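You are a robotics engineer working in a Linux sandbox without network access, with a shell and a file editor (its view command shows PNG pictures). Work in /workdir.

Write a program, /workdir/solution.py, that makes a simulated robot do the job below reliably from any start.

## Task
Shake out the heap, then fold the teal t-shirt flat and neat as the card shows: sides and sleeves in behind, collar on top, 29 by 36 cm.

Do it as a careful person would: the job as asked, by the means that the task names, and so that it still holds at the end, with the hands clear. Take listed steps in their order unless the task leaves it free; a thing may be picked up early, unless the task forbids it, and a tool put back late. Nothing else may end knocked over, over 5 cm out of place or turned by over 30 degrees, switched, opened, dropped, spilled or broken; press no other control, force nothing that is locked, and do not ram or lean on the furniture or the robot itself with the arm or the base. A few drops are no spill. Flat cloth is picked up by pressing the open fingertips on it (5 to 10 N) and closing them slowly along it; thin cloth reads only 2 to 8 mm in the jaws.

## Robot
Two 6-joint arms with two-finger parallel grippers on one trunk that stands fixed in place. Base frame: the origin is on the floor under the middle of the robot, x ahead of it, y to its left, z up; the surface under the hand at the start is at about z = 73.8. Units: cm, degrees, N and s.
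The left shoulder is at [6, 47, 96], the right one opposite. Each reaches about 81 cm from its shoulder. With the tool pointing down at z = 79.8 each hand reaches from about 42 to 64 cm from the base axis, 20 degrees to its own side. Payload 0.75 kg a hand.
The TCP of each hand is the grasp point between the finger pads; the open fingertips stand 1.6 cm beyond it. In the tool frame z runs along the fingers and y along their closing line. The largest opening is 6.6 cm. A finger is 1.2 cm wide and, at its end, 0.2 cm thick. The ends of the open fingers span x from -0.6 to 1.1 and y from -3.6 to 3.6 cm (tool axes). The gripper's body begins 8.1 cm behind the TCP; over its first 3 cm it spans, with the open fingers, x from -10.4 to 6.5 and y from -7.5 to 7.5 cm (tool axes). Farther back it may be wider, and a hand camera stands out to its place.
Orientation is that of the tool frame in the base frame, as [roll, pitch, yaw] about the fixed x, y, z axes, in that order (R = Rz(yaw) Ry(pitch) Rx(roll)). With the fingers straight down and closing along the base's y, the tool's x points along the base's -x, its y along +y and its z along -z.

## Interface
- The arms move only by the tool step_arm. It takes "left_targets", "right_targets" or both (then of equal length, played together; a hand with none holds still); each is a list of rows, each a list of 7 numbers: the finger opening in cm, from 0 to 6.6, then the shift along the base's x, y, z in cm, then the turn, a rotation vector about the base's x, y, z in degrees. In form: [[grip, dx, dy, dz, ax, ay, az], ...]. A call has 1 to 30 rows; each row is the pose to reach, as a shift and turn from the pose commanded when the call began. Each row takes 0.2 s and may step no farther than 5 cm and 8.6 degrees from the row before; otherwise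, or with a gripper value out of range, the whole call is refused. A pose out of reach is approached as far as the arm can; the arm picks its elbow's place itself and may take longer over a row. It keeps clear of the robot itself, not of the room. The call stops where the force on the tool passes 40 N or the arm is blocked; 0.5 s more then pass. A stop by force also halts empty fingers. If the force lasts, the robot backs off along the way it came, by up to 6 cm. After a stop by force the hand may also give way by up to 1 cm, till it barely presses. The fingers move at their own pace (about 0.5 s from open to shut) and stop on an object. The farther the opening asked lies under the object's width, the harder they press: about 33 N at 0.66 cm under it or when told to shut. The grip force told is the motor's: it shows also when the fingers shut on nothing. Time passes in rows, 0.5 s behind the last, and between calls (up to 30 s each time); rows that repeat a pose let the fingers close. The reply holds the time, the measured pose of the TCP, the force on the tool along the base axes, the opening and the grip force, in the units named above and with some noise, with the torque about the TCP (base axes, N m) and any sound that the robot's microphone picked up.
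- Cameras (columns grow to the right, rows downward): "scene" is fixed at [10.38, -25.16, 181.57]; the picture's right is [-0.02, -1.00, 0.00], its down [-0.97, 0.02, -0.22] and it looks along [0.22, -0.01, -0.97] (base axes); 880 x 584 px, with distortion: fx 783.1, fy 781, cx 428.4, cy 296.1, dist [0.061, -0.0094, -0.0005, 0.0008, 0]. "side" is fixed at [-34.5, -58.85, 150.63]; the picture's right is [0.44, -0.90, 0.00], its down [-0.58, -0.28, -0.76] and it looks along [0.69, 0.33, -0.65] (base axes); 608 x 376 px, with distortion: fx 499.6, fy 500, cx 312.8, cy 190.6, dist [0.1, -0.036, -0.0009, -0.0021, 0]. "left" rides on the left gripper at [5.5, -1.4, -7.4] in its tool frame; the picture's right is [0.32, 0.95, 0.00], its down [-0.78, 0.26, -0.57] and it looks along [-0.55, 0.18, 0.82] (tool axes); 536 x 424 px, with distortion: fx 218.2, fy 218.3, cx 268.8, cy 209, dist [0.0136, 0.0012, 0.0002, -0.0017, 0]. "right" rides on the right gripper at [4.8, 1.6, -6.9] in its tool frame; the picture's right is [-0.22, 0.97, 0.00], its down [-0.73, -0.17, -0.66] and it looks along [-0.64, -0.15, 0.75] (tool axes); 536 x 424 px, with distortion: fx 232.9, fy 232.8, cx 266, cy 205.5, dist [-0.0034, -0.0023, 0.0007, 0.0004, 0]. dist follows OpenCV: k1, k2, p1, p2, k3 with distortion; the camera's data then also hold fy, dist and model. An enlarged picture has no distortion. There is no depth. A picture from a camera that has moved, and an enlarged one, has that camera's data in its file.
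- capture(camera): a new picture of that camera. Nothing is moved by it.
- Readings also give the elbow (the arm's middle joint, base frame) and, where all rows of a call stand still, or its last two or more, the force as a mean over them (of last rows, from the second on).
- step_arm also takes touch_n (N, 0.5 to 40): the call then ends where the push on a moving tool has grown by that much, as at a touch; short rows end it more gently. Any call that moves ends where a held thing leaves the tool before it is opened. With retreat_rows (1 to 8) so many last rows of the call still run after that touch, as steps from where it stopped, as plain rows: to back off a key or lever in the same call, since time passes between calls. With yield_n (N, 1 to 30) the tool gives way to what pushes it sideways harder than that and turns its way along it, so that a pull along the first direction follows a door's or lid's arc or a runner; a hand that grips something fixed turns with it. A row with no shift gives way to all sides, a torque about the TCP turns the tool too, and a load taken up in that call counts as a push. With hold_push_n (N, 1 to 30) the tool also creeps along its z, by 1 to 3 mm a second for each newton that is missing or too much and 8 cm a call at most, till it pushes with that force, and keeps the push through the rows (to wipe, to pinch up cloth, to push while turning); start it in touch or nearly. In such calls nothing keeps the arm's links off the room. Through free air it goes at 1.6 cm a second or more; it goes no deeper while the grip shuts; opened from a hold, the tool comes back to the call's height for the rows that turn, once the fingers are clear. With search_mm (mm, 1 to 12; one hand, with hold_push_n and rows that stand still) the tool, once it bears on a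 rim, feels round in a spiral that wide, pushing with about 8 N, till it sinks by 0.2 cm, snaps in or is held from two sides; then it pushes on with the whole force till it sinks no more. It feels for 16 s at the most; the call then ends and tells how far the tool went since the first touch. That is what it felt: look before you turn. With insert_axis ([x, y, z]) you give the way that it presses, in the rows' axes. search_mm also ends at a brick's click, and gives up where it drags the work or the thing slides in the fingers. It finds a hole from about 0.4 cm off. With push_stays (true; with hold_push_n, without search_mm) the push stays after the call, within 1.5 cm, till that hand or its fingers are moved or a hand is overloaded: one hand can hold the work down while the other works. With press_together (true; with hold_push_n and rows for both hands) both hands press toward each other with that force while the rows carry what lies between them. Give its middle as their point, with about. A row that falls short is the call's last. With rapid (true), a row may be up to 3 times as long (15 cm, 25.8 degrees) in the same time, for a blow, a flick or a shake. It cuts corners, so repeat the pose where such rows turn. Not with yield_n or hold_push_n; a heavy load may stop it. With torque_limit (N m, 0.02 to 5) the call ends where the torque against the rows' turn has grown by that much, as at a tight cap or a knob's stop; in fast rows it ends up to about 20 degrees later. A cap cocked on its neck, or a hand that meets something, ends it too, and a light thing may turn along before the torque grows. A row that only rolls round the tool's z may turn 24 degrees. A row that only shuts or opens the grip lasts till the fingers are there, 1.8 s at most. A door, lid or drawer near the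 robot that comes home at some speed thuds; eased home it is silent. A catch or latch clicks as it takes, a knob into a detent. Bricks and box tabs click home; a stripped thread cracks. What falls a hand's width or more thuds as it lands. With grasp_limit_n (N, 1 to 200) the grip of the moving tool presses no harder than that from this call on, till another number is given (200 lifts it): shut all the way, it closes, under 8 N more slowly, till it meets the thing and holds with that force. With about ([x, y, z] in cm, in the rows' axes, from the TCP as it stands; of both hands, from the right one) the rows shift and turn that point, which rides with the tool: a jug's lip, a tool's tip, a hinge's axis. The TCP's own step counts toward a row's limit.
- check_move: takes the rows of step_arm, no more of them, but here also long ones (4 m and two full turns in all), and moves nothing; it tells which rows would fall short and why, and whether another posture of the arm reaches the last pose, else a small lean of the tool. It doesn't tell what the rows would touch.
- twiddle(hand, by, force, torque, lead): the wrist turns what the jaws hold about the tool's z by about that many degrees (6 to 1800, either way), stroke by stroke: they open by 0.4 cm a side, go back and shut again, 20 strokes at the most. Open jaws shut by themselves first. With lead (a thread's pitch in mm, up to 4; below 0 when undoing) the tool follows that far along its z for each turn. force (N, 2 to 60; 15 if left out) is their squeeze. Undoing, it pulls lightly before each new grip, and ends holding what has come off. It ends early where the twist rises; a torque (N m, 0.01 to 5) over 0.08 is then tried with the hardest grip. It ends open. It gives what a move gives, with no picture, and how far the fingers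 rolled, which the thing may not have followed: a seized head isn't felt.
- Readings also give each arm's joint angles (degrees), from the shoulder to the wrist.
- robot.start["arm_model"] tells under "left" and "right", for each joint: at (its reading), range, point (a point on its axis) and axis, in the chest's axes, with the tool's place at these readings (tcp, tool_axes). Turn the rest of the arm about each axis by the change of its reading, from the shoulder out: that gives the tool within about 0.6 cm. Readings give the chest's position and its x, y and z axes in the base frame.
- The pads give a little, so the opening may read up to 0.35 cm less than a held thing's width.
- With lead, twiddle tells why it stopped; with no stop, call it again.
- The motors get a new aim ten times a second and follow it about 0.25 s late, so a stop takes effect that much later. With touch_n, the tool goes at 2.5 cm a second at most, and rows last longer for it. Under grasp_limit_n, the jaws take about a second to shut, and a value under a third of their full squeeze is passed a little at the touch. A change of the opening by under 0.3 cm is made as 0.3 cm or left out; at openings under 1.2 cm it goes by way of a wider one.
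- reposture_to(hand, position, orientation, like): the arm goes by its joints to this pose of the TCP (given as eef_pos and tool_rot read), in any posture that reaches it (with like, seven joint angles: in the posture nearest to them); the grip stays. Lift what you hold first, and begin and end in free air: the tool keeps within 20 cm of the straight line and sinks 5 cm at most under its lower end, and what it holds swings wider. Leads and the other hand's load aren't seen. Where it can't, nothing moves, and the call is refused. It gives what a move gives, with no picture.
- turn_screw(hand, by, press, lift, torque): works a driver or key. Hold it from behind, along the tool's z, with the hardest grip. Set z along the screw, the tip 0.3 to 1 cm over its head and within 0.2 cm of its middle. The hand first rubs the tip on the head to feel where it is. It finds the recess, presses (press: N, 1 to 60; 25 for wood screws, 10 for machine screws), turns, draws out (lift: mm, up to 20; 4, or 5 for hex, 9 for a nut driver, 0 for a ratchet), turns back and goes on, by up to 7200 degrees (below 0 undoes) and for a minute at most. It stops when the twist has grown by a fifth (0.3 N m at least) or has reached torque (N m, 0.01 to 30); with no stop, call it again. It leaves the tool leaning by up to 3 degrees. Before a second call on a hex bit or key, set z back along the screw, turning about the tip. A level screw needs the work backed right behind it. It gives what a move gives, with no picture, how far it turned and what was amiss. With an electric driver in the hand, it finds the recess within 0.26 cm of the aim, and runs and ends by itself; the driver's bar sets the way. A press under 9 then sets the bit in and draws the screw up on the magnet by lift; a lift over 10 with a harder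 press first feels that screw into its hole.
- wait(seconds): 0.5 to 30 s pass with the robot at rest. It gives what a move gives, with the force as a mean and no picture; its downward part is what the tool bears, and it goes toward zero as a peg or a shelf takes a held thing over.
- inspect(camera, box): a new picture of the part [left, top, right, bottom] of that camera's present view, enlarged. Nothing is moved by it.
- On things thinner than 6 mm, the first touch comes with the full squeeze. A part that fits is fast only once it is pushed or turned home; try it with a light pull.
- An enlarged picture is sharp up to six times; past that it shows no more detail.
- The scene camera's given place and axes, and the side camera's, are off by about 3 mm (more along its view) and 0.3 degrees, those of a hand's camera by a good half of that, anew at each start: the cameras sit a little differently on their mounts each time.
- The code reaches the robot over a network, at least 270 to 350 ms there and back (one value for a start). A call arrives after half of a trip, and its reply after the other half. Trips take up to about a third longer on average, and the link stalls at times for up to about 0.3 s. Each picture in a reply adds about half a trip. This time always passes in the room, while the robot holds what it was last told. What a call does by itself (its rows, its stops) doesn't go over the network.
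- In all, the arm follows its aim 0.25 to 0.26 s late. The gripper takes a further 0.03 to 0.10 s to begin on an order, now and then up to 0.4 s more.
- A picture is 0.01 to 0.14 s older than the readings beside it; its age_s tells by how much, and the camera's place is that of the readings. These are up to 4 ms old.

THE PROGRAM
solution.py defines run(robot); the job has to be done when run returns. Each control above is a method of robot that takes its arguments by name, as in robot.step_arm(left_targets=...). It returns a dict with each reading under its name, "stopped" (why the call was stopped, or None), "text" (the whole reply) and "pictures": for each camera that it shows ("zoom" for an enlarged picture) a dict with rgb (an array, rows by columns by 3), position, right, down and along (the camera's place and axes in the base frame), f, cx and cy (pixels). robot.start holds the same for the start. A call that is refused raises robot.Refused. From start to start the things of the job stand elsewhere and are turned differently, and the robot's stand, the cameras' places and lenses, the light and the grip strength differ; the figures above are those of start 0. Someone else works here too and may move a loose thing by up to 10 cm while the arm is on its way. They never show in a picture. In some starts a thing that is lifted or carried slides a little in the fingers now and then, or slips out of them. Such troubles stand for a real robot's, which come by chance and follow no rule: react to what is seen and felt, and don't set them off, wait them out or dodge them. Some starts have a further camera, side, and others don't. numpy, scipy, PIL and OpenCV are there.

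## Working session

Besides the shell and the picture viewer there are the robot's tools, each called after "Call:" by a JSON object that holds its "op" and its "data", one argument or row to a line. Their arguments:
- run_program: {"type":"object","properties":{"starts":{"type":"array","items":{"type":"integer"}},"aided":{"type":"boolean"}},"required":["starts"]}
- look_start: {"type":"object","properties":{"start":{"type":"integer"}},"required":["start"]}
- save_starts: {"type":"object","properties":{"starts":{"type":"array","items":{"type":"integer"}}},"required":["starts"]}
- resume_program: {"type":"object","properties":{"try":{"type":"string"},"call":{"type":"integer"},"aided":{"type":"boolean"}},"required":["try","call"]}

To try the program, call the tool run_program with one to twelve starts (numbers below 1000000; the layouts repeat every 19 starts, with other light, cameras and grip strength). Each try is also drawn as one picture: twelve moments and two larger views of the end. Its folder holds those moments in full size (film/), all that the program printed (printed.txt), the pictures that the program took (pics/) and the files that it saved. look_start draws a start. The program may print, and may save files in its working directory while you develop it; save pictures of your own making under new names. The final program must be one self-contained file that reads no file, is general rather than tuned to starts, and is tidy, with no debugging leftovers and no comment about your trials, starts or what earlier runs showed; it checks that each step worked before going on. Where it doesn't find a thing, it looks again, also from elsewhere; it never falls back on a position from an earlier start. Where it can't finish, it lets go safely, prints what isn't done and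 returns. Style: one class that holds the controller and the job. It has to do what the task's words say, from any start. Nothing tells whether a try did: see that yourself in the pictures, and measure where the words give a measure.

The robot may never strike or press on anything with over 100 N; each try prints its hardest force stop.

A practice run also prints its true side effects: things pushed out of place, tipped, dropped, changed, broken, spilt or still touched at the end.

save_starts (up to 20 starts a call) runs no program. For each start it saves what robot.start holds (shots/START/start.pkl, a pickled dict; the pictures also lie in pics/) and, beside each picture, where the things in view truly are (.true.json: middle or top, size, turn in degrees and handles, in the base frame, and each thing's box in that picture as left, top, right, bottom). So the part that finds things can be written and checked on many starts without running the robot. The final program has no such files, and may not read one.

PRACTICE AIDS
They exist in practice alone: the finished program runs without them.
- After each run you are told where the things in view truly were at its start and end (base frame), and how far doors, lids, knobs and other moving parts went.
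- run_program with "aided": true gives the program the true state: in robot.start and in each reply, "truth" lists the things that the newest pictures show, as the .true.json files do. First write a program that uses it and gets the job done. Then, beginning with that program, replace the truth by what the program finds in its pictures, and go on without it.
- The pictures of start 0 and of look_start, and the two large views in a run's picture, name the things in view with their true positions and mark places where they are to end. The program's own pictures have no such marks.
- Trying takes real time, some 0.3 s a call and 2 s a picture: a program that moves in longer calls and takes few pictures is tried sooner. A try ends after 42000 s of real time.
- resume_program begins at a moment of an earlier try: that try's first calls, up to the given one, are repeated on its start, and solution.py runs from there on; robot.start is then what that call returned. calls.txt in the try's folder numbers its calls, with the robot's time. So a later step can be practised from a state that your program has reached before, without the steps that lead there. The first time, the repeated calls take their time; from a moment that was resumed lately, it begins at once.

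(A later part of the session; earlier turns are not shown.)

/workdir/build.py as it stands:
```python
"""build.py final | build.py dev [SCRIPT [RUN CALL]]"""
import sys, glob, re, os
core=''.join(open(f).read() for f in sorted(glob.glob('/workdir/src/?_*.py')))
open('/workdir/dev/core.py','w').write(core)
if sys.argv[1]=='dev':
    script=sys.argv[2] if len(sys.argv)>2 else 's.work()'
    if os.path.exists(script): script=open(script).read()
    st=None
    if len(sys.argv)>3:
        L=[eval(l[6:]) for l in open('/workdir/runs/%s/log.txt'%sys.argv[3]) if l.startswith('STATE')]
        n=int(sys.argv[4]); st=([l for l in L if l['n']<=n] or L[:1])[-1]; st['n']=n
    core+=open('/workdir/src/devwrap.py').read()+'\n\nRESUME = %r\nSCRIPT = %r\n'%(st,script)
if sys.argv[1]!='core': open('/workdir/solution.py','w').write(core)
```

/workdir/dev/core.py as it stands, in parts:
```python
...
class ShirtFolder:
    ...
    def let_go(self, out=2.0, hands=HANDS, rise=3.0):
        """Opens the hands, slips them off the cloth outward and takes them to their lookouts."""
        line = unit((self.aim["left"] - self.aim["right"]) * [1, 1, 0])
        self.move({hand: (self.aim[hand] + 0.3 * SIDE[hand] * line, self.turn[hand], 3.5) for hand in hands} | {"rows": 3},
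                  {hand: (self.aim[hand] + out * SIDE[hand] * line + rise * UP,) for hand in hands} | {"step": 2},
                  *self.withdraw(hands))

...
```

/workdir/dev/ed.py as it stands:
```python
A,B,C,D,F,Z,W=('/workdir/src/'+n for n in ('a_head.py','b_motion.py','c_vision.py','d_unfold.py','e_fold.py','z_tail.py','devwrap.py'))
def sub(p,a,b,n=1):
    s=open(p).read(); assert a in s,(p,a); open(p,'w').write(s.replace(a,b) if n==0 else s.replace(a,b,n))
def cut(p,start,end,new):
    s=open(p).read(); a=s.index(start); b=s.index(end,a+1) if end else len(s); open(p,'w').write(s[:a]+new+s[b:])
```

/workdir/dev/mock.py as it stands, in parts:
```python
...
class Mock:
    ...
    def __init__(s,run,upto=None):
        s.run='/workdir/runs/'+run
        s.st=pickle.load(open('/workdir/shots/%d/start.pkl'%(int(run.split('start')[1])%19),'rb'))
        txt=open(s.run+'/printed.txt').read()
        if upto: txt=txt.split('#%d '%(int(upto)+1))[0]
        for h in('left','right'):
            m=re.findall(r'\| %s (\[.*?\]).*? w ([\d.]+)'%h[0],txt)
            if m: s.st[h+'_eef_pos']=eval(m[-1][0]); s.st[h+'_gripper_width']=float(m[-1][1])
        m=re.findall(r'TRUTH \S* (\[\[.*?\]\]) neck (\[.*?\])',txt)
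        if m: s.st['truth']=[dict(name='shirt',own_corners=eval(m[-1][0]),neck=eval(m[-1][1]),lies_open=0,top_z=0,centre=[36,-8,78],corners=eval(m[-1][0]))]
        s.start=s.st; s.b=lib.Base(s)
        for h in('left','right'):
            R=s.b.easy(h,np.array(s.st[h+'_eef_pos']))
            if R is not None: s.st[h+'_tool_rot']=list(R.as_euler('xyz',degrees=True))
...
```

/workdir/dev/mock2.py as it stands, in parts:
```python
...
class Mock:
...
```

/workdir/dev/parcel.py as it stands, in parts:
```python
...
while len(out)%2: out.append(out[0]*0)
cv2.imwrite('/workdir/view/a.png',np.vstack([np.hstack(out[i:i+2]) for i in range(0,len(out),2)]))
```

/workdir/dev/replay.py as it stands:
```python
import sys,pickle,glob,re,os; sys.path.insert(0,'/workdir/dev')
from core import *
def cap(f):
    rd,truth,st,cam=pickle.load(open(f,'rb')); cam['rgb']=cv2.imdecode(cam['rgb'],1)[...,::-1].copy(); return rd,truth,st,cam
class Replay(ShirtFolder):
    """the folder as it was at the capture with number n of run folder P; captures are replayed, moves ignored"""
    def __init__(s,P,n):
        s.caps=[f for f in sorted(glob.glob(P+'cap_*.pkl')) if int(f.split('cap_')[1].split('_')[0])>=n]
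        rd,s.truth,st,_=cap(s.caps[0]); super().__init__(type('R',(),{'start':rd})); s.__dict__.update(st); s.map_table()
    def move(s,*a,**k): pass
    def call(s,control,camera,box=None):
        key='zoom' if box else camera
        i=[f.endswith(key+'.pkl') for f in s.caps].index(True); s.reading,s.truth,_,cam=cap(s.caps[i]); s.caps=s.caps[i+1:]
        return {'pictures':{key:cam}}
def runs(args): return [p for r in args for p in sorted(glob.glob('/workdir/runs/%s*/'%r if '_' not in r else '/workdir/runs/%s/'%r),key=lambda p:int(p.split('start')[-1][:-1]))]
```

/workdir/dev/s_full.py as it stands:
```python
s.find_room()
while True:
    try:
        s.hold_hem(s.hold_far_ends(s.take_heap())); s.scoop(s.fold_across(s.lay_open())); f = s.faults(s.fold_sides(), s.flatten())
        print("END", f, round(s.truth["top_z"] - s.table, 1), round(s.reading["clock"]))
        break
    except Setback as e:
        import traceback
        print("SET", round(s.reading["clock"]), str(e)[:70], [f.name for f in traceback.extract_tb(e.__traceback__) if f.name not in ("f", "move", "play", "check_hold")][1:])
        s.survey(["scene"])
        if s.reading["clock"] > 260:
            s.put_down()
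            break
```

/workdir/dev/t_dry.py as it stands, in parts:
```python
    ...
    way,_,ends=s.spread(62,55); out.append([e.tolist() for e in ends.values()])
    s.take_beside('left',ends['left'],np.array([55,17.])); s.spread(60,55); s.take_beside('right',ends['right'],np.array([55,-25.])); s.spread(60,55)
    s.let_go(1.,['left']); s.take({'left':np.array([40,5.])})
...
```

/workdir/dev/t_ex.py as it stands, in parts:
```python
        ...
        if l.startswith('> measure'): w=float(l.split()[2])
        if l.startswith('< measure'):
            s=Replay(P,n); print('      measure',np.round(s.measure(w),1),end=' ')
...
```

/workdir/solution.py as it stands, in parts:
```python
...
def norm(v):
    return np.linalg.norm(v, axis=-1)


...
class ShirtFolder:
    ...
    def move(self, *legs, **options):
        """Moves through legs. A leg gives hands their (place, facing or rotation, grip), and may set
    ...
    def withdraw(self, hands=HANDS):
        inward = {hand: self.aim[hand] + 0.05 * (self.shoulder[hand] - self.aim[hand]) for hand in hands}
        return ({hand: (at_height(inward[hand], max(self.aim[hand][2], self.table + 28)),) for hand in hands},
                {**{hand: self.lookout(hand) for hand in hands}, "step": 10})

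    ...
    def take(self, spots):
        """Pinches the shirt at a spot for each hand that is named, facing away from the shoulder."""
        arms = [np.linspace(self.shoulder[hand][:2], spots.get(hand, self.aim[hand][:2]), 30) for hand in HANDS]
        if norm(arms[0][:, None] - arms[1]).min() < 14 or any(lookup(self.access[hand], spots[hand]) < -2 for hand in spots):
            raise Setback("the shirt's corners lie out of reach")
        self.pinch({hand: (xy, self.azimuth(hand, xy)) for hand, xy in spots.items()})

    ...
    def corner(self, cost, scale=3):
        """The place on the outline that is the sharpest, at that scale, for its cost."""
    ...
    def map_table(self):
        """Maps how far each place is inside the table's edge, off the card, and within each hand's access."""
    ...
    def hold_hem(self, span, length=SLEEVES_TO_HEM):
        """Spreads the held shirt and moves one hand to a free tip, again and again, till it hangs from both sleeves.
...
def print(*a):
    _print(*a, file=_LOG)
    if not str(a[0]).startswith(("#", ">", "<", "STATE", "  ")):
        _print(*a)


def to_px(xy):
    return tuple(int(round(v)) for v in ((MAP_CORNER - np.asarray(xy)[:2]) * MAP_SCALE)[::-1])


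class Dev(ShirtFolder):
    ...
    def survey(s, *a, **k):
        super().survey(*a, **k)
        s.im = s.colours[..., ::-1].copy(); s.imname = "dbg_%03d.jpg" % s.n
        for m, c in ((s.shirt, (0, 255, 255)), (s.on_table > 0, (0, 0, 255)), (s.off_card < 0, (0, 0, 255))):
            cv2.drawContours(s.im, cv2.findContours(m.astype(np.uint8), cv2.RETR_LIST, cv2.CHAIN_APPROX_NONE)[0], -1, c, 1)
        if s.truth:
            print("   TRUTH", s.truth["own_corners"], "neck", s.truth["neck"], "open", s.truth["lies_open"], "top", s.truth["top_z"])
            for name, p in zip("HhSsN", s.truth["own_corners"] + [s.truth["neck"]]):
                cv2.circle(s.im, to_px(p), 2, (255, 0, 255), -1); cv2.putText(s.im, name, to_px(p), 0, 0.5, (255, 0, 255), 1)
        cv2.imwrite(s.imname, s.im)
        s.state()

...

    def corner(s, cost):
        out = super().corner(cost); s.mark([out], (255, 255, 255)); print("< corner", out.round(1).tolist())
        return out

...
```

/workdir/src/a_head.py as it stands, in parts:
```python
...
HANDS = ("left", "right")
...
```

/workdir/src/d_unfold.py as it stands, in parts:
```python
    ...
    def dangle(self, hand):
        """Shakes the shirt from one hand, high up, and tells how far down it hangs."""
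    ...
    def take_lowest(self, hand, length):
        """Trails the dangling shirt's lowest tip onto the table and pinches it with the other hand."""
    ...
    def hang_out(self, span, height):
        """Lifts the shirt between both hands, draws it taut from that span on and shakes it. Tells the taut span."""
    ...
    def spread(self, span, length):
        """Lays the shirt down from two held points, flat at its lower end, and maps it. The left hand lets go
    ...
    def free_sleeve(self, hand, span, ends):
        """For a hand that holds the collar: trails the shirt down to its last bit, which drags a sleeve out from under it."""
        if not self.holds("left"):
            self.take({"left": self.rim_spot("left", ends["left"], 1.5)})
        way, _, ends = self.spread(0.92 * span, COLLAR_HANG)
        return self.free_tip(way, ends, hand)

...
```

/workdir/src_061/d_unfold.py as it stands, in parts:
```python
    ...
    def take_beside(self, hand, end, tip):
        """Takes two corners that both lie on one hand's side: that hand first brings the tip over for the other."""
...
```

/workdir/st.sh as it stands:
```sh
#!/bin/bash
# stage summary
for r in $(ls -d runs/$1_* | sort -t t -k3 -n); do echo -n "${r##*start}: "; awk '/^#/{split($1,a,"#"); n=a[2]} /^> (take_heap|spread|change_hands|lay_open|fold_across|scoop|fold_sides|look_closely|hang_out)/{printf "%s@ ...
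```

```bash
cd /workdir/dev; python3 - <<'E'
from ed import *
sub('t_dry.py',"s.take_beside('left',ends['left'],np.array([55,17.])); s.spread(60,55); s.take_beside('right',ends['right'],np.array([55,-25.])); s.spread(60,55)","s.free_tip=lambda *a:0; s.offsets=[np.zeros(2)]; s.let_go(1.,['left']); s.free_sleeve('right',76,ends)\n    for h in HANDS: s.hang_out(40,71); s.dangle(h); s.take_lowest(h,75)\n    s.spread(60,55)")
E
timeout 900 python3 t_dry.py 2>&1 | tail -15 | cut -c1-60,330-500; grep -c '!!' /tmp/mock/log.txt; cd ..; cp -r src src_064
```

```text
63 [[34.0, -9.0, 82.0], [34.0, 9.0, 82.0], [34.0, -9.0, 82.0
1 [[34.0, -9.0, 82.0], [34.0, 9.0, 82.0], [34.0, -9.0, 82.0]
13 [[34.0, -9.0, 82.0], [36.0, 7.0, 80.0], [34.0, -9.0, 82.0
15 [[34.0, -9.0, 82.0], [36.0, 6.0, 79.0], [34.0, -9.0, 82.0
5 [[34.0, -9.0, 82.0], [34.0, 8.0, 82.0], [34.0, -9.0, 82.0]
9 [[34.0, -9.0, 82.0], [34.0, 9.0, 82.0], [34.0, -9.0, 82.0]
35 [[34.0, -9.0, 82.0], [37.0, 7.0, 79.0], [34.0, -9.0, 82.0
0 [[34.0, -9.0, 82.0], [38.0, 5.0, 77.0], [34.0, -9.0, 82.0]
0
```

```bash
cd /workdir; ls runs | tail -3; python3 build.py dev dev/s_full.py; tail -c 700 solution.py; diff -rq src src_064
```

```text
061_start75
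062_start70
063_start70
back.extract_tb(e.__traceback__) if f.name != "f"][2:])


RESUME = None
SCRIPT = 's.find_room()\nwhile True:\n    try:\n        s.hold_hem(s.hold_far_ends(s.take_heap())); s.scoop(s.fold_across(s.lay_open())); f = s.faults(s.fold_sides(), s.flatten())\n        print("END", f, round(s.truth["top_z"] - s.table, 1), round(s.reading["clock"]))\n        break\n    except Setback as e:\n        import traceback\n        print("SET", round(s.reading["clock"]), str(e)[:70], [f.name for f in traceback.extract_tb(e.__traceback__) if f.name not in ("f", "move", "play", "check_hold")][1:])\n        s.survey(["scene"])\n        if s.reading["clock"] > 260:\n            s.put_down()\n            break\n'
```

Call:
{"op": "run_program", "data": {
  "starts": [76,77,78,79,80,81,82,83,84,85,86,87],
  "aided": true
}}

```text
start 76: the program ran to its end; ended at 137 s after 63 calls; force stops 0; side effects: crew shirt is still touched; picture: runs/064_start76/film.png
truly, at the start (base frame, cm): teal t-shirt middle [35.5, -13.3, 78.8], its own corners (two of the hem, then the upper outer ends) [[42.1, -20.0, 74.8], [33.3, -13.7, 74.6], [50.2, -11.4, 75.6], [35.3, -22.4, 74.5]], the middle of its top edge [30.8, -2.9, 74.9], 12% lying open; folding card middle [37.9, -62.9, 84.2], turned -141.0 degrees
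truly, at the end (base frame, cm): teal t-shirt middle [69.5, -12.2, 75.8], its own corners (two of the hem, then the upper outer ends) [[70.7, -4.8, 74.6], [69.0, 29.2, 75.2], [47.9, 0.3, 74.9], [67.4, -41.9, 76.2]], the middle of its top edge [60.0, -33.4, 74.6], 45% lying open; folding card middle [37.9, -62.9, 84.2], turned -141.0 degrees
EXC TypeError('Dev.corner() takes 2 positional arguments but 3 were given') ['hold_hem', 'free_tip']

start 77: the program ran to its end; ended at 106 s after 51 calls; force stops 0; side effects: crew shirt is still touched; picture: runs/064_start77/film.png
truly, at the start (base frame, cm): teal t-shirt middle [34.7, -4.2, 79.6], its own corners (two of the hem, then the upper outer ends) [[31.3, 4.3, 74.4], [31.9, 1.3, 74.4], [24.9, -1.8, 76.8], [26.2, -2.0, 74.3]], the middle of its top edge [36.2, -6.9, 83.0], 10% lying open
truly, at the end (base frame, cm): teal t-shirt middle [72.0, -2.4, 75.7], its own corners (two of the hem, then the upper outer ends) [[63.9, 6.6, 74.4], [69.2, 33.5, 74.5], [65.1, 2.4, 74.3], [68.3, -32.3, 77.8]], the middle of its top edge [77.3, -27.7, 74.4], 30% lying open; folding card middle [43.0, -51.7, 84.0], turned -145.0 degrees
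EXC TypeError('Dev.corner() takes 2 positional arguments but 3 were given') ['hold_hem', 'free_tip']

start 78: the program ran to its end; ended at 159 s after 75 calls; force stops 0; side effects: crew shirt is still touched; picture: runs/064_start78/film.png
truly, at the start (base frame, cm): teal t-shirt middle [36.4, -10.8, 77.4], its own corners (two of the hem, then the upper outer ends) [[43.5, -17.0, 73.4], [34.3, -11.4, 73.2], [51.0, -7.8, 74.2], [37.0, -20.0, 73.2]], the middle of its top edge [31.0, -0.8, 73.5], 12% lying open; folding card middle [38.1, -54.3, 82.9], turned -147.0 degrees
truly, at the end (base frame, cm): teal t-shirt middle [71.5, -12.0, 74.6], its own corners (two of the hem, then the upper outer ends) [[65.6, 13.6, 73.2], [70.1, 18.0, 74.5], [72.5, -26.5, 74.2], [62.4, -28.1, 73.7]], the middle of its top edge [73.2, -35.4, 74.6], 36% lying open; folding card middle [38.1, -54.3, 82.9], turned -147.0 degrees
EXC TypeError('Dev.corner() takes 2 positional arguments but 3 were given') ['hold_hem', 'free_tip']

start 79: the program ran to its end; ended at 100 s after 46 calls; force stops 0; side effects: crew shirt is still touched; picture: runs/064_start79/film.png
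truly, at the start (base frame, cm): teal t-shirt middle [38.3, -3.2, 79.2], its own corners (two of the hem, then the upper outer ends) [[31.3, 3.0, 75.2], [40.4, -2.7, 75.0], [23.7, -6.1, 76.0], [37.9, 5.9, 75.0]], the middle of its top edge [43.6, -13.3, 75.3], 12% lying open
truly, at the end (base frame, cm): teal t-shirt middle [68.7, -7.0, 75.9], its own corners (two of the hem, then the upper outer ends) [[71.7, -22.2, 75.4], [76.6, -41.6, 70.4], [43.5, -20.4, 75.0], [68.5, 29.3, 74.9]], the middle of its top edge [58.1, 12.8, 75.0], 50% lying open; folding card middle [36.0, -61.6, 84.7], turned -149.0 degrees
EXC TypeError('Dev.corner() takes 2 positional arguments but 3 were given') ['hold_hem', 'free_tip']

start 80: the program ran to its end; ended at 97 s after 47 calls; force stops 0; side effects: crew shirt is still touched; picture: runs/064_start80/film.png
truly, at the start (base frame, cm): teal t-shirt middle [35.3, -7.6, 77.7], its own corners (two of the hem, then the upper outer ends) [[28.9, -0.8, 73.7], [37.4, -7.3, 73.5], [20.4, -9.1, 74.5], [35.7, 1.5, 73.4]], the middle of its top edge [39.5, -18.2, 73.8], 12% lying open
truly, at the end (base frame, cm): teal t-shirt middle [69.9, -7.2, 74.6], its own corners (two of the hem, then the upper outer ends) [[67.1, -17.1, 73.9], [68.3, -42.5, 74.0], [57.2, -24.3, 73.4], [69.1, 27.7, 74.2]], the middle of its top edge [59.7, 9.1, 73.5], 38% lying open; folding card middle [37.4, -63.8, 83.1], turned -142.0 degrees
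EXC TypeError('Dev.corner() takes 2 positional arguments but 3 were given') ['hold_hem', 'free_tip']

start 81: the program ran to its end; ended at 127 s after 62 calls; force stops 0; side effects: crew shirt is still touched; picture: runs/064_start81/film.png
truly, at the start (base frame, cm): teal t-shirt middle [39.4, -5.8, 80.0], its own corners (two of the hem, then the upper outer ends) [[43.0, -14.2, 74.8], [42.3, -11.2, 74.8], [49.2, -7.9, 77.2], [47.9, -7.7, 74.7]], the middle of its top edge [37.8, -3.1, 83.4], 10% lying open
truly, at the end (base frame, cm): teal t-shirt middle [70.7, -7.1, 76.1], its own corners (two of the hem, then the upper outer ends) [[74.6, 28.8, 74.8], [65.3, 0.8, 76.8], [70.1, -34.9, 75.4], [61.8, 4.3, 74.7]], the middle of its top edge [65.5, -29.6, 74.8], 33% lying open; folding card middle [36.3, -55.1, 84.4], turned -136.0 degrees
EXC TypeError('Dev.corner() takes 2 positional arguments but 3 were given') ['hold_hem', 'free_tip']

start 82: the program ran to its end; ended at 107 s after 52 calls; force stops 0; side effects: crew shirt is still touched; picture: runs/064_start82/film.png
truly, at the start (base frame, cm): teal t-shirt middle [36.5, -3.2, 78.0], its own corners (two of the hem, then the upper outer ends) [[29.5, 3.0, 74.0], [38.6, -2.7, 73.8], [21.9, -6.1, 74.8], [36.1, 5.9, 73.7]], the middle of its top edge [41.8, -13.4, 74.1], 12% lying open
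truly, at the end (base frame, cm): teal t-shirt middle [68.6, -5.3, 74.7], its own corners (two of the hem, then the upper outer ends) [[64.2, -12.2, 74.2], [62.4, -43.6, 73.8], [54.3, -18.4, 73.7], [70.5, 29.8, 74.9]], the middle of its top edge [64.0, 14.5, 73.8], 40% lying open; folding card middle [35.0, -49.8, 83.4], turned -118.0 degrees
EXC TypeError('Dev.corner() takes 2 positional arguments but 3 were given') ['hold_hem', 'free_tip']

start 83: the program ran to its end; ended at 142 s after 62 calls; force stops 0; side effects: crew shirt is still touched; picture: runs/064_start83/film.png
truly, at the start (base frame, cm): teal t-shirt middle [35.7, -4.6, 79.4], its own corners (two of the hem, then the upper outer ends) [[32.8, 4.1, 74.2], [33.2, 1.0, 74.2], [26.1, -1.7, 76.6], [27.4, -1.9, 74.2]], the middle of its top edge [37.0, -7.4, 82.8], 10% lying open
truly, at the end (base frame, cm): teal t-shirt middle [70.6, -8.0, 75.3], its own corners (two of the hem, then the upper outer ends) [[63.7, -5.6, 75.0], [71.2, 32.7, 74.2], [52.2, 5.2, 74.2], [71.1, -33.5, 75.5]], the middle of its top edge [62.1, -29.2, 74.2], 40% lying open; folding card middle [41.0, -55.3, 83.9], turned -135.0 degrees
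EXC TypeError('Dev.corner() takes 2 positional arguments but 3 were given') ['hold_hem', 'free_tip']

start 84: the program ran to its end; ended at 289 s after 136 calls; force stops 0; side effects: none; picture: runs/064_start84/film.png
truly, at the start (base frame, cm): teal t-shirt middle [36.6, -7.2, 78.3], its own corners (two of the hem, then the upper outer ends) [[29.8, -0.7, 74.3], [38.7, -6.8, 74.1], [21.9, -9.4, 75.1], [36.5, 1.9, 74.1]], the middle of its top edge [41.4, -17.6, 74.4], 12% lying open; folding card middle [32.0, -56.7, 83.8], turned -117.0 degrees
truly, at the end (base frame, cm): teal t-shirt middle [39.7, -6.4, 75.2], its own corners (two of the hem, then the upper outer ends) [[42.1, -17.8, 74.3], [44.4, -15.4, 74.7], [44.6, -11.1, 74.8], [36.5, -14.9, 74.1]], the middle of its top edge [42.7, -25.3, 74.1], 29% lying open; folding card middle [32.0, -56.7, 83.8], turned -117.0 degrees
END [] 4.1 287

start 85: the program ran to its end; ended at 115 s after 54 calls; force stops 0; side effects: crew shirt is still touched; picture: runs/064_start85/film.png
truly, at the start (base frame, cm): teal t-shirt middle [34.4, -8.9, 78.3], its own corners (two of the hem, then the upper outer ends) [[41.6, -14.9, 74.3], [32.3, -9.5, 74.1], [48.9, -5.5, 75.1], [35.1, -18.0, 74.0]], the middle of its top edge [28.8, 1.1, 74.4], 12% lying open
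truly, at the end (base frame, cm): teal t-shirt middle [71.0, -7.6, 75.9], its own corners (two of the hem, then the upper outer ends) [[66.9, -41.2, 76.3], [67.4, -12.9, 74.1], [68.8, 32.2, 74.0], [66.2, -35.5, 76.0]], the middle of its top edge [71.6, -1.2, 74.1], 25% lying open; folding card middle [32.5, -56.7, 83.7], turned -112.0 degrees
EXC TypeError('Dev.corner() takes 2 positional arguments but 3 were given') ['hold_hem', 'free_tip']

start 86: the program ran to its end; ended at 276 s after 134 calls; force stops 0; side effects: none; picture: runs/064_start86/film.png
truly, at the start (base frame, cm): teal t-shirt middle [35.3, -8.6, 77.7], its own corners (two of the hem, then the upper outer ends) [[42.1, -15.1, 73.7], [33.2, -9.0, 73.5], [50.0, -6.3, 74.5], [35.4, -17.7, 73.4]], the middle of its top edge [30.4, 1.7, 73.8], 12% lying open; folding card middle [34.1, -59.7, 83.1], turned -158.0 degrees
truly, at the end (base frame, cm): teal t-shirt middle [42.2, -7.9, 74.4], its own corners (two of the hem, then the upper outer ends) [[50.5, -24.5, 73.5], [40.7, -25.5, 73.8], [45.4, -10.6, 74.6], [37.7, -10.6, 73.4]], the middle of its top edge [45.8, -23.6, 74.0], 28% lying open; folding card middle [34.1, -59.7, 83.1], turned -158.0 degrees
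END [] 3.1 275

start 87: the program ran to its end; ended at 131 s after 59 calls; force stops 0; side effects: crew shirt is still touched; picture: runs/064_start87/film.png
truly, at the start (base frame, cm): teal t-shirt middle [36.4, -8.0, 79.6], its own corners (two of the hem, then the upper outer ends) [[39.0, -16.8, 74.4], [38.7, -13.7, 74.4], [45.9, -11.4, 76.8], [44.7, -11.1, 74.3]], the middle of its top edge [35.2, -5.2, 83.0], 10% lying open; folding card middle [30.9, -59.3, 84.0], turned -139.0 degrees
truly, at the end (base frame, cm): teal t-shirt middle [69.9, -13.0, 76.2], its own corners (two of the hem, then the upper outer ends) [[68.9, 21.9, 74.4], [69.8, 3.5, 74.4], [63.1, -37.0, 75.5], [66.6, -12.1, 74.3]], the middle of its top edge [70.1, -34.7, 74.7], 28% lying open; folding card middle [30.9, -59.3, 84.0], turned -139.0 degrees
EXC TypeError('Dev.corner() takes 2 positional arguments but 3 were given') ['hold_hem', 'free_tip']
```

```bash
cd /workdir; python3 - <<'E'
import sys; sys.path.insert(0,'dev')
from ed import *
sub(W,"def corner(s, cost):\n        out = super().corner(cost);","def corner(s, *a):\n        out = super().corner(*a);")
E
python3 build.py dev dev/s_full.py; cd dev; cat > t_dec.py <<'E'
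"""runs hold_hem of the dev build on saved spreads, with the mock arms"""
import sys,glob,os,runpy,pickle; sys.path.insert(0,'/workdir/dev')
import mock2, replay
os.makedirs('/tmp/mock',exist_ok=True); os.chdir('/tmp/mock'); os.system('rm -f *')
G=runpy.run_path('/workdir/solution.py'); globals().update({k:v for k,v in G.items() if k[0]!='_' and k!='print'})
ims=[]
for P in replay.runs(['064']):
    if 'EXC' not in open(P+'printed.txt').read(): continue
    L=[l for l in open(P+'log.txt') if l[0]=='#']; k=max(i for i,l in enumerate(L) if l.split()[1]=='scene')
    r=replay.Replay(P,int(L[k].split()[0][1:])); r.survey([l.split()[1] for l in L[k:]])
    class T(Dev):
        def survey(s,*a,**k): s.shirt,s.known,s.lettering=r.shirt,r.known,r.lettering
        def offset_seen(s,hand,xy): return np.zeros(2)
        def hold_far_ends(s,hand): raise StopIteration
        def tension(s): return 10*(norm(s.aim['left']-s.aim['right'])>70)
    s=T(mock2.Mock('0')); s.edges,s.card=r.edges,r.card; s.map_table(); s.im=r.colours[...,::-1].copy(); s.imname='x.jpg'; s.move(*s.withdraw())
    s.take({'left':np.array([50,10.]),'right':np.array([50,-20.])}); s.im=r.colours[...,::-1].copy()
    try: s.hold_hem(60)
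    except (StopIteration,Setback) as e: print(P[-3:-1],repr(e))
    for nm,p in zip('HhSsN',r.truth['own_corners']+[r.truth['neck']]): cv2.putText(s.im,nm,to_px(p),0,.5,(255,0,255),1)
    cv2.putText(s.im,P[-3:-1],(75,90),0,.6,(0,255,255),2); ims.append(s.im[70:300,70:430])
cv2.imwrite('/workdir/view/a.png',np.vstack([np.hstack(ims[:5]),np.hstack(ims[5:])]))
E
python3 t_dec.py; cd ..; cp view/a.png view/b.png; python3 dev/parcel.py 064; python3 -c "
import cv2,numpy as np
a,b=cv2.imread('view/b.png'),cv2.imread('view/a.png'); cv2.imwrite('view/a.png',np.vstack([a,np.pad(b,((0,0),(0,a.shape[1]-b.shape[1]),(0,0)))]))"
```

```text
76 StopIteration()
77 Setback("the shirt's corners lie out of reach")
78 StopIteration()
79 StopIteration()
80 StopIteration()
81 StopIteration()
82 StopIteration()
83 StopIteration()
85 StopIteration()
87 StopIteration()
```

View /workdir/view/a.png

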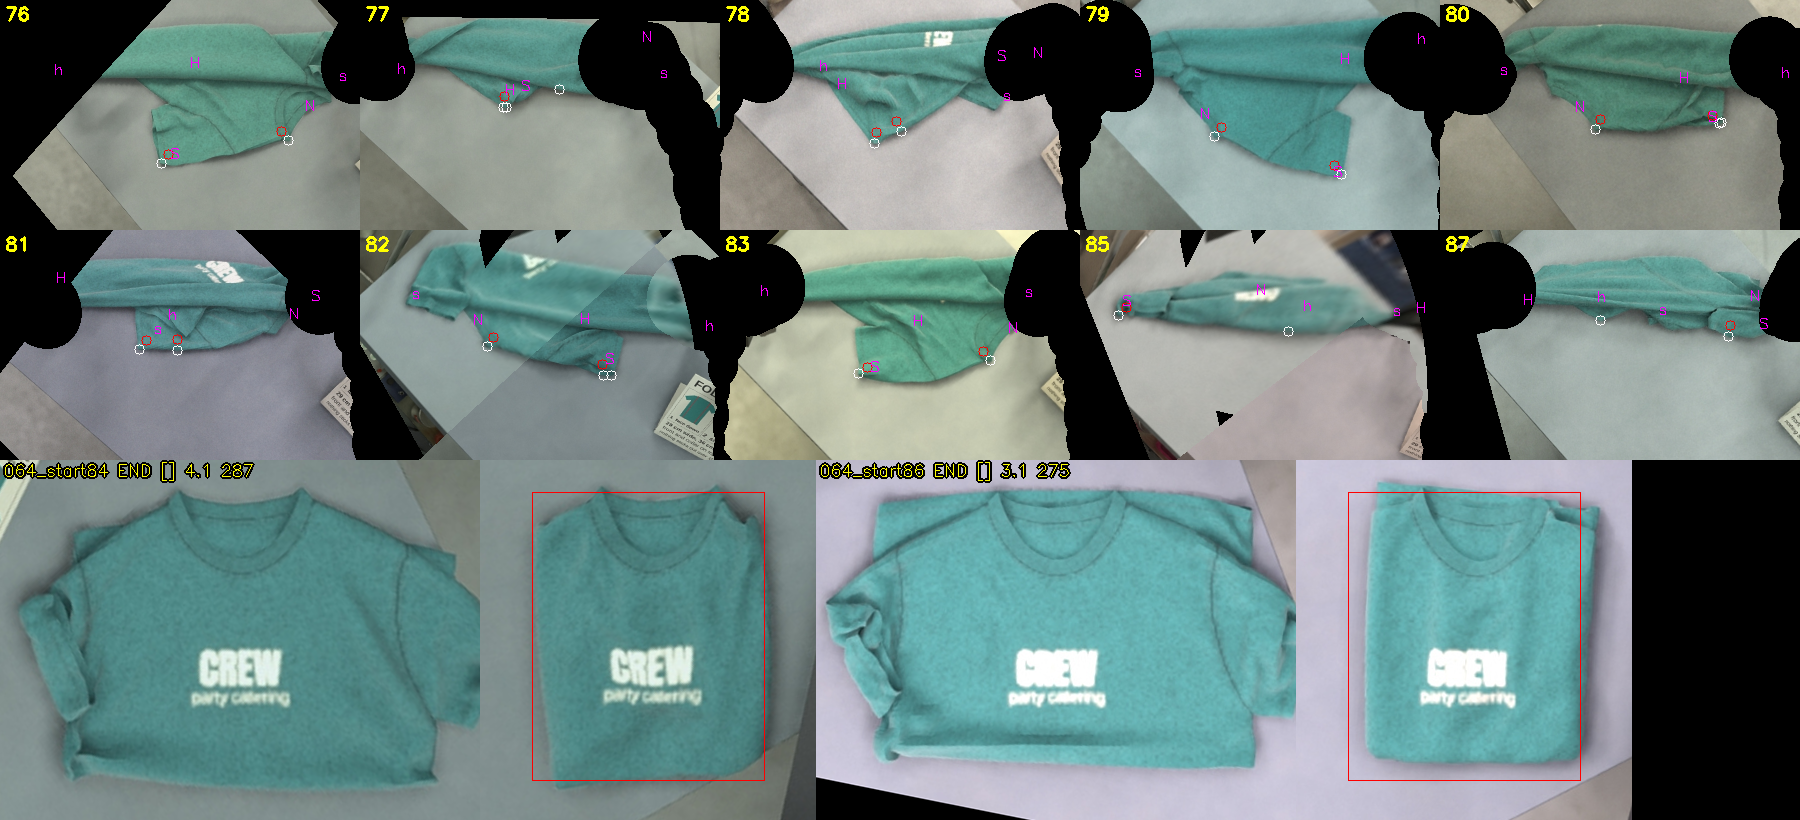

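Call:
{"op": "run_program", "data": {
  "starts": [76,77,78,79,80,81,82,83,85,87,88],
  "aided": true
}}

```text
start 76: the program ran to its end; ended at 396 s after 188 calls; force stops 0; side effects: none; picture: runs/065_start76/film.png
truly, at the start (base frame, cm): teal t-shirt middle [35.5, -13.3, 78.8], its own corners (two of the hem, then the upper outer ends) [[42.1, -20.0, 74.8], [33.3, -13.7, 74.6], [50.2, -11.4, 75.6], [35.3, -22.4, 74.5]], the middle of its top edge [30.8, -2.9, 74.9], 12% lying open; folding card middle [37.9, -62.9, 84.2], turned -141.0 degrees
truly, at the end (base frame, cm): teal t-shirt middle [41.0, -10.3, 75.5], its own corners (two of the hem, then the upper outer ends) [[48.6, -22.9, 74.6], [37.6, -30.2, 75.6], [45.4, -13.3, 76.2], [38.6, -17.1, 74.5]], the middle of its top edge [46.4, -26.3, 74.7], 29% lying open; folding card middle [37.9, -62.9, 84.2], turned -141.0 degrees
END [] 3.0 394

start 77: the program ran to its end; ended at 392 s after 183 calls; force stops 0; side effects: none; picture: runs/065_start77/film.png
truly, at the start (base frame, cm): teal t-shirt middle [34.7, -4.2, 79.6], its own corners (two of the hem, then the upper outer ends) [[31.3, 4.3, 74.4], [31.9, 1.3, 74.4], [24.9, -1.8, 76.8], [26.2, -2.0, 74.3]], the middle of its top edge [36.2, -6.9, 83.0], 10% lying open
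truly, at the end (base frame, cm): teal t-shirt middle [38.4, 1.0, 75.5], its own corners (two of the hem, then the upper outer ends) [[26.4, 8.7, 74.4], [36.7, 11.8, 75.1], [43.6, -9.1, 74.8], [35.1, -11.8, 74.9]], the middle of its top edge [38.9, -22.7, 74.4], 32% lying open; folding card middle [43.0, -51.7, 84.0], turned -145.0 degrees
END ['it is 44.2 cm long', 'a part sticks out by 1.8 cm', 'a part stands up'] 4.8 390

start 78: the program ran to its end; ended at 382 s after 178 calls; force stops 0; side effects: none; picture: runs/065_start78/film.png
truly, at the start (base frame, cm): teal t-shirt middle [36.4, -10.8, 77.4], its own corners (two of the hem, then the upper outer ends) [[43.5, -17.0, 73.4], [34.3, -11.4, 73.2], [51.0, -7.8, 74.2], [37.0, -20.0, 73.2]], the middle of its top edge [31.0, -0.8, 73.5], 12% lying open; folding card middle [38.1, -54.3, 82.9], turned -147.0 degrees
truly, at the end (base frame, cm): teal t-shirt middle [42.4, -9.6, 74.5], its own corners (two of the hem, then the upper outer ends) [[37.6, -17.2, 73.2], [40.7, -19.1, 73.6], [46.1, -13.0, 74.9], [38.9, -15.8, 73.2]], the middle of its top edge [39.4, -26.7, 73.2], 28% lying open; folding card middle [38.1, -54.3, 82.9], turned -147.0 degrees
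END [] 4.8 380

start 79: the program ran to its end; ended at 357 s after 170 calls; force stops 0; side effects: none; picture: runs/065_start79/film.png
truly, at the start (base frame, cm): teal t-shirt middle [38.3, -3.2, 79.2], its own corners (two of the hem, then the upper outer ends) [[31.3, 3.0, 75.2], [40.4, -2.7, 75.0], [23.7, -6.1, 76.0], [37.9, 5.9, 75.0]], the middle of its top edge [43.6, -13.3, 75.3], 12% lying open
truly, at the end (base frame, cm): teal t-shirt middle [41.9, -6.5, 76.0], its own corners (two of the hem, then the upper outer ends) [[48.6, -22.1, 75.0], [39.6, -23.5, 75.0], [46.7, -8.5, 75.8], [38.9, -12.4, 75.2]], the middle of its top edge [44.7, -23.0, 75.5], 28% lying open; folding card middle [36.0, -61.6, 84.7], turned -149.0 degrees
END [] 4.1 355

start 80: the program ran to its end; ended at 373 s after 178 calls; force stops 0; side effects: none; picture: runs/065_start80/film.png
truly, at the start (base frame, cm): teal t-shirt middle [35.3, -7.6, 77.7], its own corners (two of the hem, then the upper outer ends) [[28.9, -0.8, 73.7], [37.4, -7.3, 73.5], [20.4, -9.1, 74.5], [35.7, 1.5, 73.4]], the middle of its top edge [39.5, -18.2, 73.8], 12% lying open
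truly, at the end (base frame, cm): teal t-shirt middle [41.4, -8.7, 74.6], its own corners (two of the hem, then the upper outer ends) [[42.0, -17.2, 73.9], [44.6, -19.8, 73.8], [46.9, -13.1, 74.5], [39.8, -13.7, 73.7]], the middle of its top edge [45.2, -27.1, 73.5], 28% lying open; folding card middle [37.4, -63.8, 83.1], turned -142.0 degrees
END [] 3.8 371

start 81: the program ran to its end; ended at 438 s after 209 calls; force stops 0; side effects: none; picture: runs/065_start81/film.png
truly, at the start (base frame, cm): teal t-shirt middle [39.4, -5.8, 80.0], its own corners (two of the hem, then the upper outer ends) [[43.0, -14.2, 74.8], [42.3, -11.2, 74.8], [49.2, -7.9, 77.2], [47.9, -7.7, 74.7]], the middle of its top edge [37.8, -3.1, 83.4], 10% lying open
truly, at the end (base frame, cm): teal t-shirt middle [40.1, 0.6, 76.0], its own corners (two of the hem, then the upper outer ends) [[28.6, 8.7, 75.2], [39.3, 8.1, 75.7], [46.6, -10.2, 75.3], [36.8, -9.5, 74.7]], the middle of its top edge [42.0, -22.4, 74.8], 31% lying open; folding card middle [36.3, -55.1, 84.4], turned -136.0 degrees
END ['it is 41.2 cm long', 'a part stands up'] 5.6 436

start 82: the program ran to its end; ended at 382 s after 173 calls; force stops 0; side effects: none; picture: runs/065_start82/film.png
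truly, at the start (base frame, cm): teal t-shirt middle [36.5, -3.2, 78.0], its own corners (two of the hem, then the upper outer ends) [[29.5, 3.0, 74.0], [38.6, -2.7, 73.8], [21.9, -6.1, 74.8], [36.1, 5.9, 73.7]], the middle of its top edge [41.8, -13.4, 74.1], 12% lying open
truly, at the end (base frame, cm): teal t-shirt middle [45.0, -6.1, 74.9], its own corners (two of the hem, then the upper outer ends) [[49.7, -18.2, 73.8], [46.4, -22.4, 73.8], [51.1, -6.1, 75.2], [44.8, -13.4, 73.9]], the middle of its top edge [50.3, -22.5, 73.8], 27% lying open; folding card middle [35.0, -49.8, 83.4], turned -118.0 degrees
END ['its collar is crumpled'] 4.2 380

start 83: the program ran to its end; ended at 472 s after 208 calls; force stops 0; side effects: none; picture: runs/065_start83/film.png
truly, at the start (base frame, cm): teal t-shirt middle [35.7, -4.6, 79.4], its own corners (two of the hem, then the upper outer ends) [[32.8, 4.1, 74.2], [33.2, 1.0, 74.2], [26.1, -1.7, 76.6], [27.4, -1.9, 74.2]], the middle of its top edge [37.0, -7.4, 82.8], 10% lying open
truly, at the end (base frame, cm): teal t-shirt middle [41.5, -4.1, 75.2], its own corners (two of the hem, then the upper outer ends) [[46.4, -19.4, 74.2], [35.5, -21.6, 74.4], [44.4, -5.6, 75.1], [37.8, -8.4, 74.2]], the middle of its top edge [41.6, -20.4, 74.7], 29% lying open; folding card middle [41.0, -55.3, 83.9], turned -135.0 degrees
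END ['it is 33.2 cm long'] 3.6 470

start 85: the program ran to its end; ended at 369 s after 173 calls; force stops 0; side effects: none; picture: runs/065_start85/film.png
truly, at the start (base frame, cm): teal t-shirt middle [34.4, -8.9, 78.3], its own corners (two of the hem, then the upper outer ends) [[41.6, -14.9, 74.3], [32.3, -9.5, 74.1], [48.9, -5.5, 75.1], [35.1, -18.0, 74.0]], the middle of its top edge [28.8, 1.1, 74.4], 12% lying open
truly, at the end (base frame, cm): teal t-shirt middle [39.3, -5.0, 75.0], its own corners (two of the hem, then the upper outer ends) [[46.6, -21.3, 74.1], [35.6, -22.2, 74.1], [38.5, -4.6, 74.7], [34.9, -10.7, 74.0]], the middle of its top edge [43.8, -20.3, 74.7], 30% lying open; folding card middle [32.5, -56.7, 83.7], turned -112.0 degrees
END [] 3.7 367

start 87: the program ran to its end; ended at 524 s after 225 calls; force stops 0; side effects: none; picture: runs/065_start87/film.png
truly, at the start (base frame, cm): teal t-shirt middle [36.4, -8.0, 79.6], its own corners (two of the hem, then the upper outer ends) [[39.0, -16.8, 74.4], [38.7, -13.7, 74.4], [45.9, -11.4, 76.8], [44.7, -11.1, 74.3]], the middle of its top edge [35.2, -5.2, 83.0], 10% lying open; folding card middle [30.9, -59.3, 84.0], turned -139.0 degrees
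truly, at the end (base frame, cm): teal t-shirt middle [40.4, -7.4, 75.6], its own corners (two of the hem, then the upper outer ends) [[52.4, -21.5, 74.4], [43.2, -24.9, 74.9], [42.5, -8.9, 76.0], [37.5, -12.4, 74.3]], the middle of its top edge [47.3, -21.7, 74.9], 26% lying open; folding card middle [30.9, -59.3, 84.0], turned -139.0 degrees
END ['it is 33.4 cm long'] 4.9 522

start 88: the program ran to its end; ended at 443 s after 201 calls; force stops 0; side effects: none; picture: runs/065_start88/film.png
truly, at the start (base frame, cm): teal t-shirt middle [37.6, -0.5, 77.9], its own corners (two of the hem, then the upper outer ends) [[29.9, 4.9, 73.9], [39.6, 0.2, 73.7], [23.4, -5.0, 74.7], [36.1, 8.5, 73.6]], the middle of its top edge [44.0, -9.9, 74.0], 12% lying open
truly, at the end (base frame, cm): teal t-shirt middle [39.0, -1.9, 74.8], its own corners (two of the hem, then the upper outer ends) [[37.9, -12.7, 73.7], [38.2, -14.8, 73.7], [41.5, -6.5, 74.5], [36.0, -10.9, 73.6]], the middle of its top edge [39.6, -20.9, 73.7], 30% lying open; folding card middle [43.3, -54.5, 83.3], turned -144.0 degrees
END [] 3.7 441
```

```bash
cd /workdir; ./st.sh 065 | sed 's/hang_o@[0-9]* //g; s/take_h@5 //'; cd dev; python3 t_scoop.py 064 065; cd ..; for d in runs/064_start8[46] runs/065*; do echo -n "${d: -2} "; grep -E "GRIP|excess_ahead \[|< measure" $d/log.txt | sed 's/.*GRIP.*\]\] /w/; s/< excess_ahead/ex/; s/< measure/m/' | tr '\n' ' '; grep -c '^> pat' $d/log.txt; done; rm view/a.png; python3 dev/parcel.py 065; python3 -c "
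import cv2; a=cv2.imread('view/a.png'); cv2.imwrite('view/a.png',cv2.resize(a,None,fx=.8,fy=.8,interpolation=cv2.INTER_AREA))"
```

```text
76: [39.0] [71.0] spread@47 [68.23] [False] [77.0] spread@76 [80.47] [False] spread@92 [76.5] [True] lay_op@110 [51.09] fold_a@123 scoop@133 fold_s@147 END 
77: [57.0] [78.0] spread@44 [75.15] [False] spread@59 [76.5] [True] lay_op@77 [51.09] fold_a@90 scoop@100 fold_s@116 END 
78: [40.0] [68.5] [64.0] [76.0] spread@65 [73.18] [True] lay_op@83 [51.09] fold_a@96 scoop@108 fold_s@124 END 
79: [31.0] [74.0] spread@39 [77.25] [False] spread@55 [76.5] [True] lay_op@75 [51.09] change@84 [47.09] fold_a@111 scoop@121 fold_s@135 END 
80: [40.0] [77.5] spread@38 [81.01] [False] spread@56 [76.5] [True] lay_op@76 [51.09] change@85 [51.09] fold_a@111 scoop@121 fold_s@137 END 
81: [63.5] [71.0] spread@40 [80.32] [False] spread@59 [83.0] [True] lay_op@78 [51.09] change@87 [51.09] fold_a@115 scoop@125 fold_s@139 END 
82: [38.5] [78.0] spread@40 [81.54] [False] spread@60 [64.98] [True] lay_op@81 [51.09] change@90 [47.09] fold_a@117 scoop@129 fold_s@145 END 
83: [58.5] [74.0] spread@41 [83.82] [False] spread@58 [76.5] [True] lay_op@76 [47.09] spread@95 [72.49] [True] [51.09] fold_a@130 scoop@140 fold_s@154 END 
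85: [42.0] [70.0] [77.0] spread@53 [80.47] [False] spread@74 [70.51] [True] lay_op@94 [51.09] fold_a@107 scoop@121 fold_s@135 END 
87: [67.5] [61.5] [73.5] spread@51 [76.71] [False] spread@69 [64.98] [False] spread@86 [83.0] [False] spread@106 [76.5] [True] lay_op@124 [51.09] change@133 [47.09] fold_a@158 scoop@168 fold_s@184 END 
88: [37.0] [68.0] [66.5] [67.0] spread@66 [69.74] [False] spread@82 [64.98] [False] spread@97 [70.51] [True] lay_op@114 [51.09] fold_a@127 scoop@137 fold_s@153 END 
064_84 held 17.7 N -15.2 | ts 18.2 tc 17.1 tr 16.0 hem 12.3 behind 5.9 K 46.5 deeper 3.6  hems -4.3 5.3 -31.9 , -1.7 5.3 -16.2 
064_86 held 16.3 N -15.5 | ts 20.3 tc 14.4 tr 13.7 hem 17.8 behind 2.5 K 46.6 deeper 0.8  hems 2.6 -4.4 -34.1 , -1.3 -3.3 -11.0 
065_76 held 16.8 N -12.5 | ts 18.9 tc 14.5 tr 15.5 hem 17.2 behind 1.7 K 46.2 deeper 0.0  hems 1.1 -2.8 -37.1 , -0.5 -2.5 -7.0 
065_77 held 16.5 N -14.3 | ts 18.1 tc 17.0 tr 16.4 hem 13.8 behind 4.3 K 47.8 deeper 3.3  hems -3.6 4.6 -31.1 , -0.8 5.5 -17.2 
065_78 held 17.1 N -13.9 | ts 18.5 tc 16.1 tr 16.7 hem 15.6 behind 2.9 K 47.8 deeper 2.0  hems -5.7 7.4 -31.2 , -0.6 2.1 -14.1 
065_79 held 16.1 N -12.0 | ts 18.0 tc 15.2 tr 14.9 hem 17.6 behind 0.4 K 48.0 deeper 0.0  hems -1.0 -5.1 -33.3 , -2.8 -3.7 -10.6 
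065_80 held 16.4 N -17.2 | ts 17.5 tc 16.5 tr 15.9 hem 14.0 behind 3.5 K 47.0 deeper 1.7  hems -5.9 5.3 -33.6 , -0.0 2.8 -13.6 
065_81 held 15.9 N -18.6 | ts 17.9 tc 15.8 tr 14.9 hem 4.7 behind 13.2 K 36.3 deeper 0.7  hems 8.9 28.9 -47.6 , -3.3 28.0 -32.8 
065_82 held 16.0 N -12.6 | ts 18.4 tc 15.1 tr 16.1 hem 16.2 behind 2.2 K 46.4 deeper -0.0  hems -1.3 -3.0 -34.9 , -1.5 -3.5 -11.1 
065_83 held 17.7 N -12.9 | ts 19.2 tc 14.5 tr 15.6 hem 16.4 behind 2.8 K 45.4 deeper 0.0  hems 4.5 -4.5 -34.1 , -1.6 -2.8 -8.9 
065_85 held 17.4 N -14.6 | ts 19.7 tc 13.6 tr 14.6 hem 17.6 behind 2.1 K 44.8 deeper 0.3  hems 1.4 -4.1 -35.5 , -1.4 -2.5 -8.9 
065_87 held 15.1 N -18.9 | ts 18.2 tc 14.6 tr 13.9 hem 17.6 behind 0.6 K 46.8 deeper 0.0  hems 5.7 -5.8 -32.9 , 0.9 -2.8 -10.5 
065_88 held 17.3 N -13.0 | ts 18.1 tc 15.9 tr 15.7 hem 14.6 behind 3.5 K 46.4 deeper 1.1  hems -4.8 5.9 -34.8 , -3.1 2.2 -11.3 
84 w[0.37, 0.37] ex [-2.36, -1.96] ex [-0.48, 0.62] m [[32.24, 32.57], [3.13, 4.55], [13.29, 13.48], [15.55, 15.66]] 1
86 w[0.34, 0.42] ex [-1.02, -0.12] m [[30.22, 30.44], [4.37, 4.52], [14.71, 14.81], [13.59, 13.72]] 1
76 w[0.36, 0.45] ex [-1.64, -0.44] ex [-0.8, 0.6] m [[31.19, 31.38], [2.83, 4.24], [13.84, 13.99], [15.41, 15.49]] 1
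77 w[0.34, 0.34] ex [-1.96, -1.26] ex [-0.8, 0.1] m [[37.55, 39.4], [3.0, 4.78], [12.11, 12.66], [15.93, 16.14]] 3
78 w[0.28, 0.44] ex [0.52, -2.78] ex [0.6, -0.1] m [[32.1, 32.44], [3.18, 4.3], [13.12, 13.3], [15.01, 15.16]] 2
79 w[0.38, 0.42] ex [-0.44, 0.06] m [[31.09, 31.29], [2.22, 2.9], [13.98, 14.22], [14.36, 14.6]] 1
80 w[0.35, 0.46] ex [-1.7, 0.3] ex [0.44, 0.54] m [[32.35, 32.67], [2.26, 3.81], [13.14, 13.26], [15.26, 15.4]] 1
81 w[0.34, 0.31] ex [-1.3, -1.6] ex [0.3, 1.3] m [[35.47, 36.82], [3.17, 4.33], [12.96, 13.17], [15.94, 16.12]] 3
82 w[0.38, 0.51] ex [-0.0, 1.94] ex [-0.0, 0.6] m [[32.22, 32.79], [1.76, 3.12], [12.63, 12.9], [15.62, 15.78]] 0
83 w[0.44, 0.44] ex [1.32, 1.52] ex [0.56, 0.76] m [[30.14, 30.28], [2.61, 3.07], [13.88, 14.05], [15.88, 15.98]] 2
85 w[0.43, 0.4] ex [0.0, 0.0] m [[29.7, 29.89], [3.9, 3.97], [16.66, 16.86], [13.62, 13.95]] 1
87 w[0.34, 0.42] ex [-2.44, 0.86] ex [-1.36, 0.94] m [[28.87, 29.39], [4.04, 4.49], [14.29, 14.39], [14.03, 14.46]] 1
88 w[0.44, 0.48] ex [-0.6, 0.8] m [[32.69, 33.08], [2.24, 4.23], [13.07, 13.31], [16.1, 16.16]] 2
```

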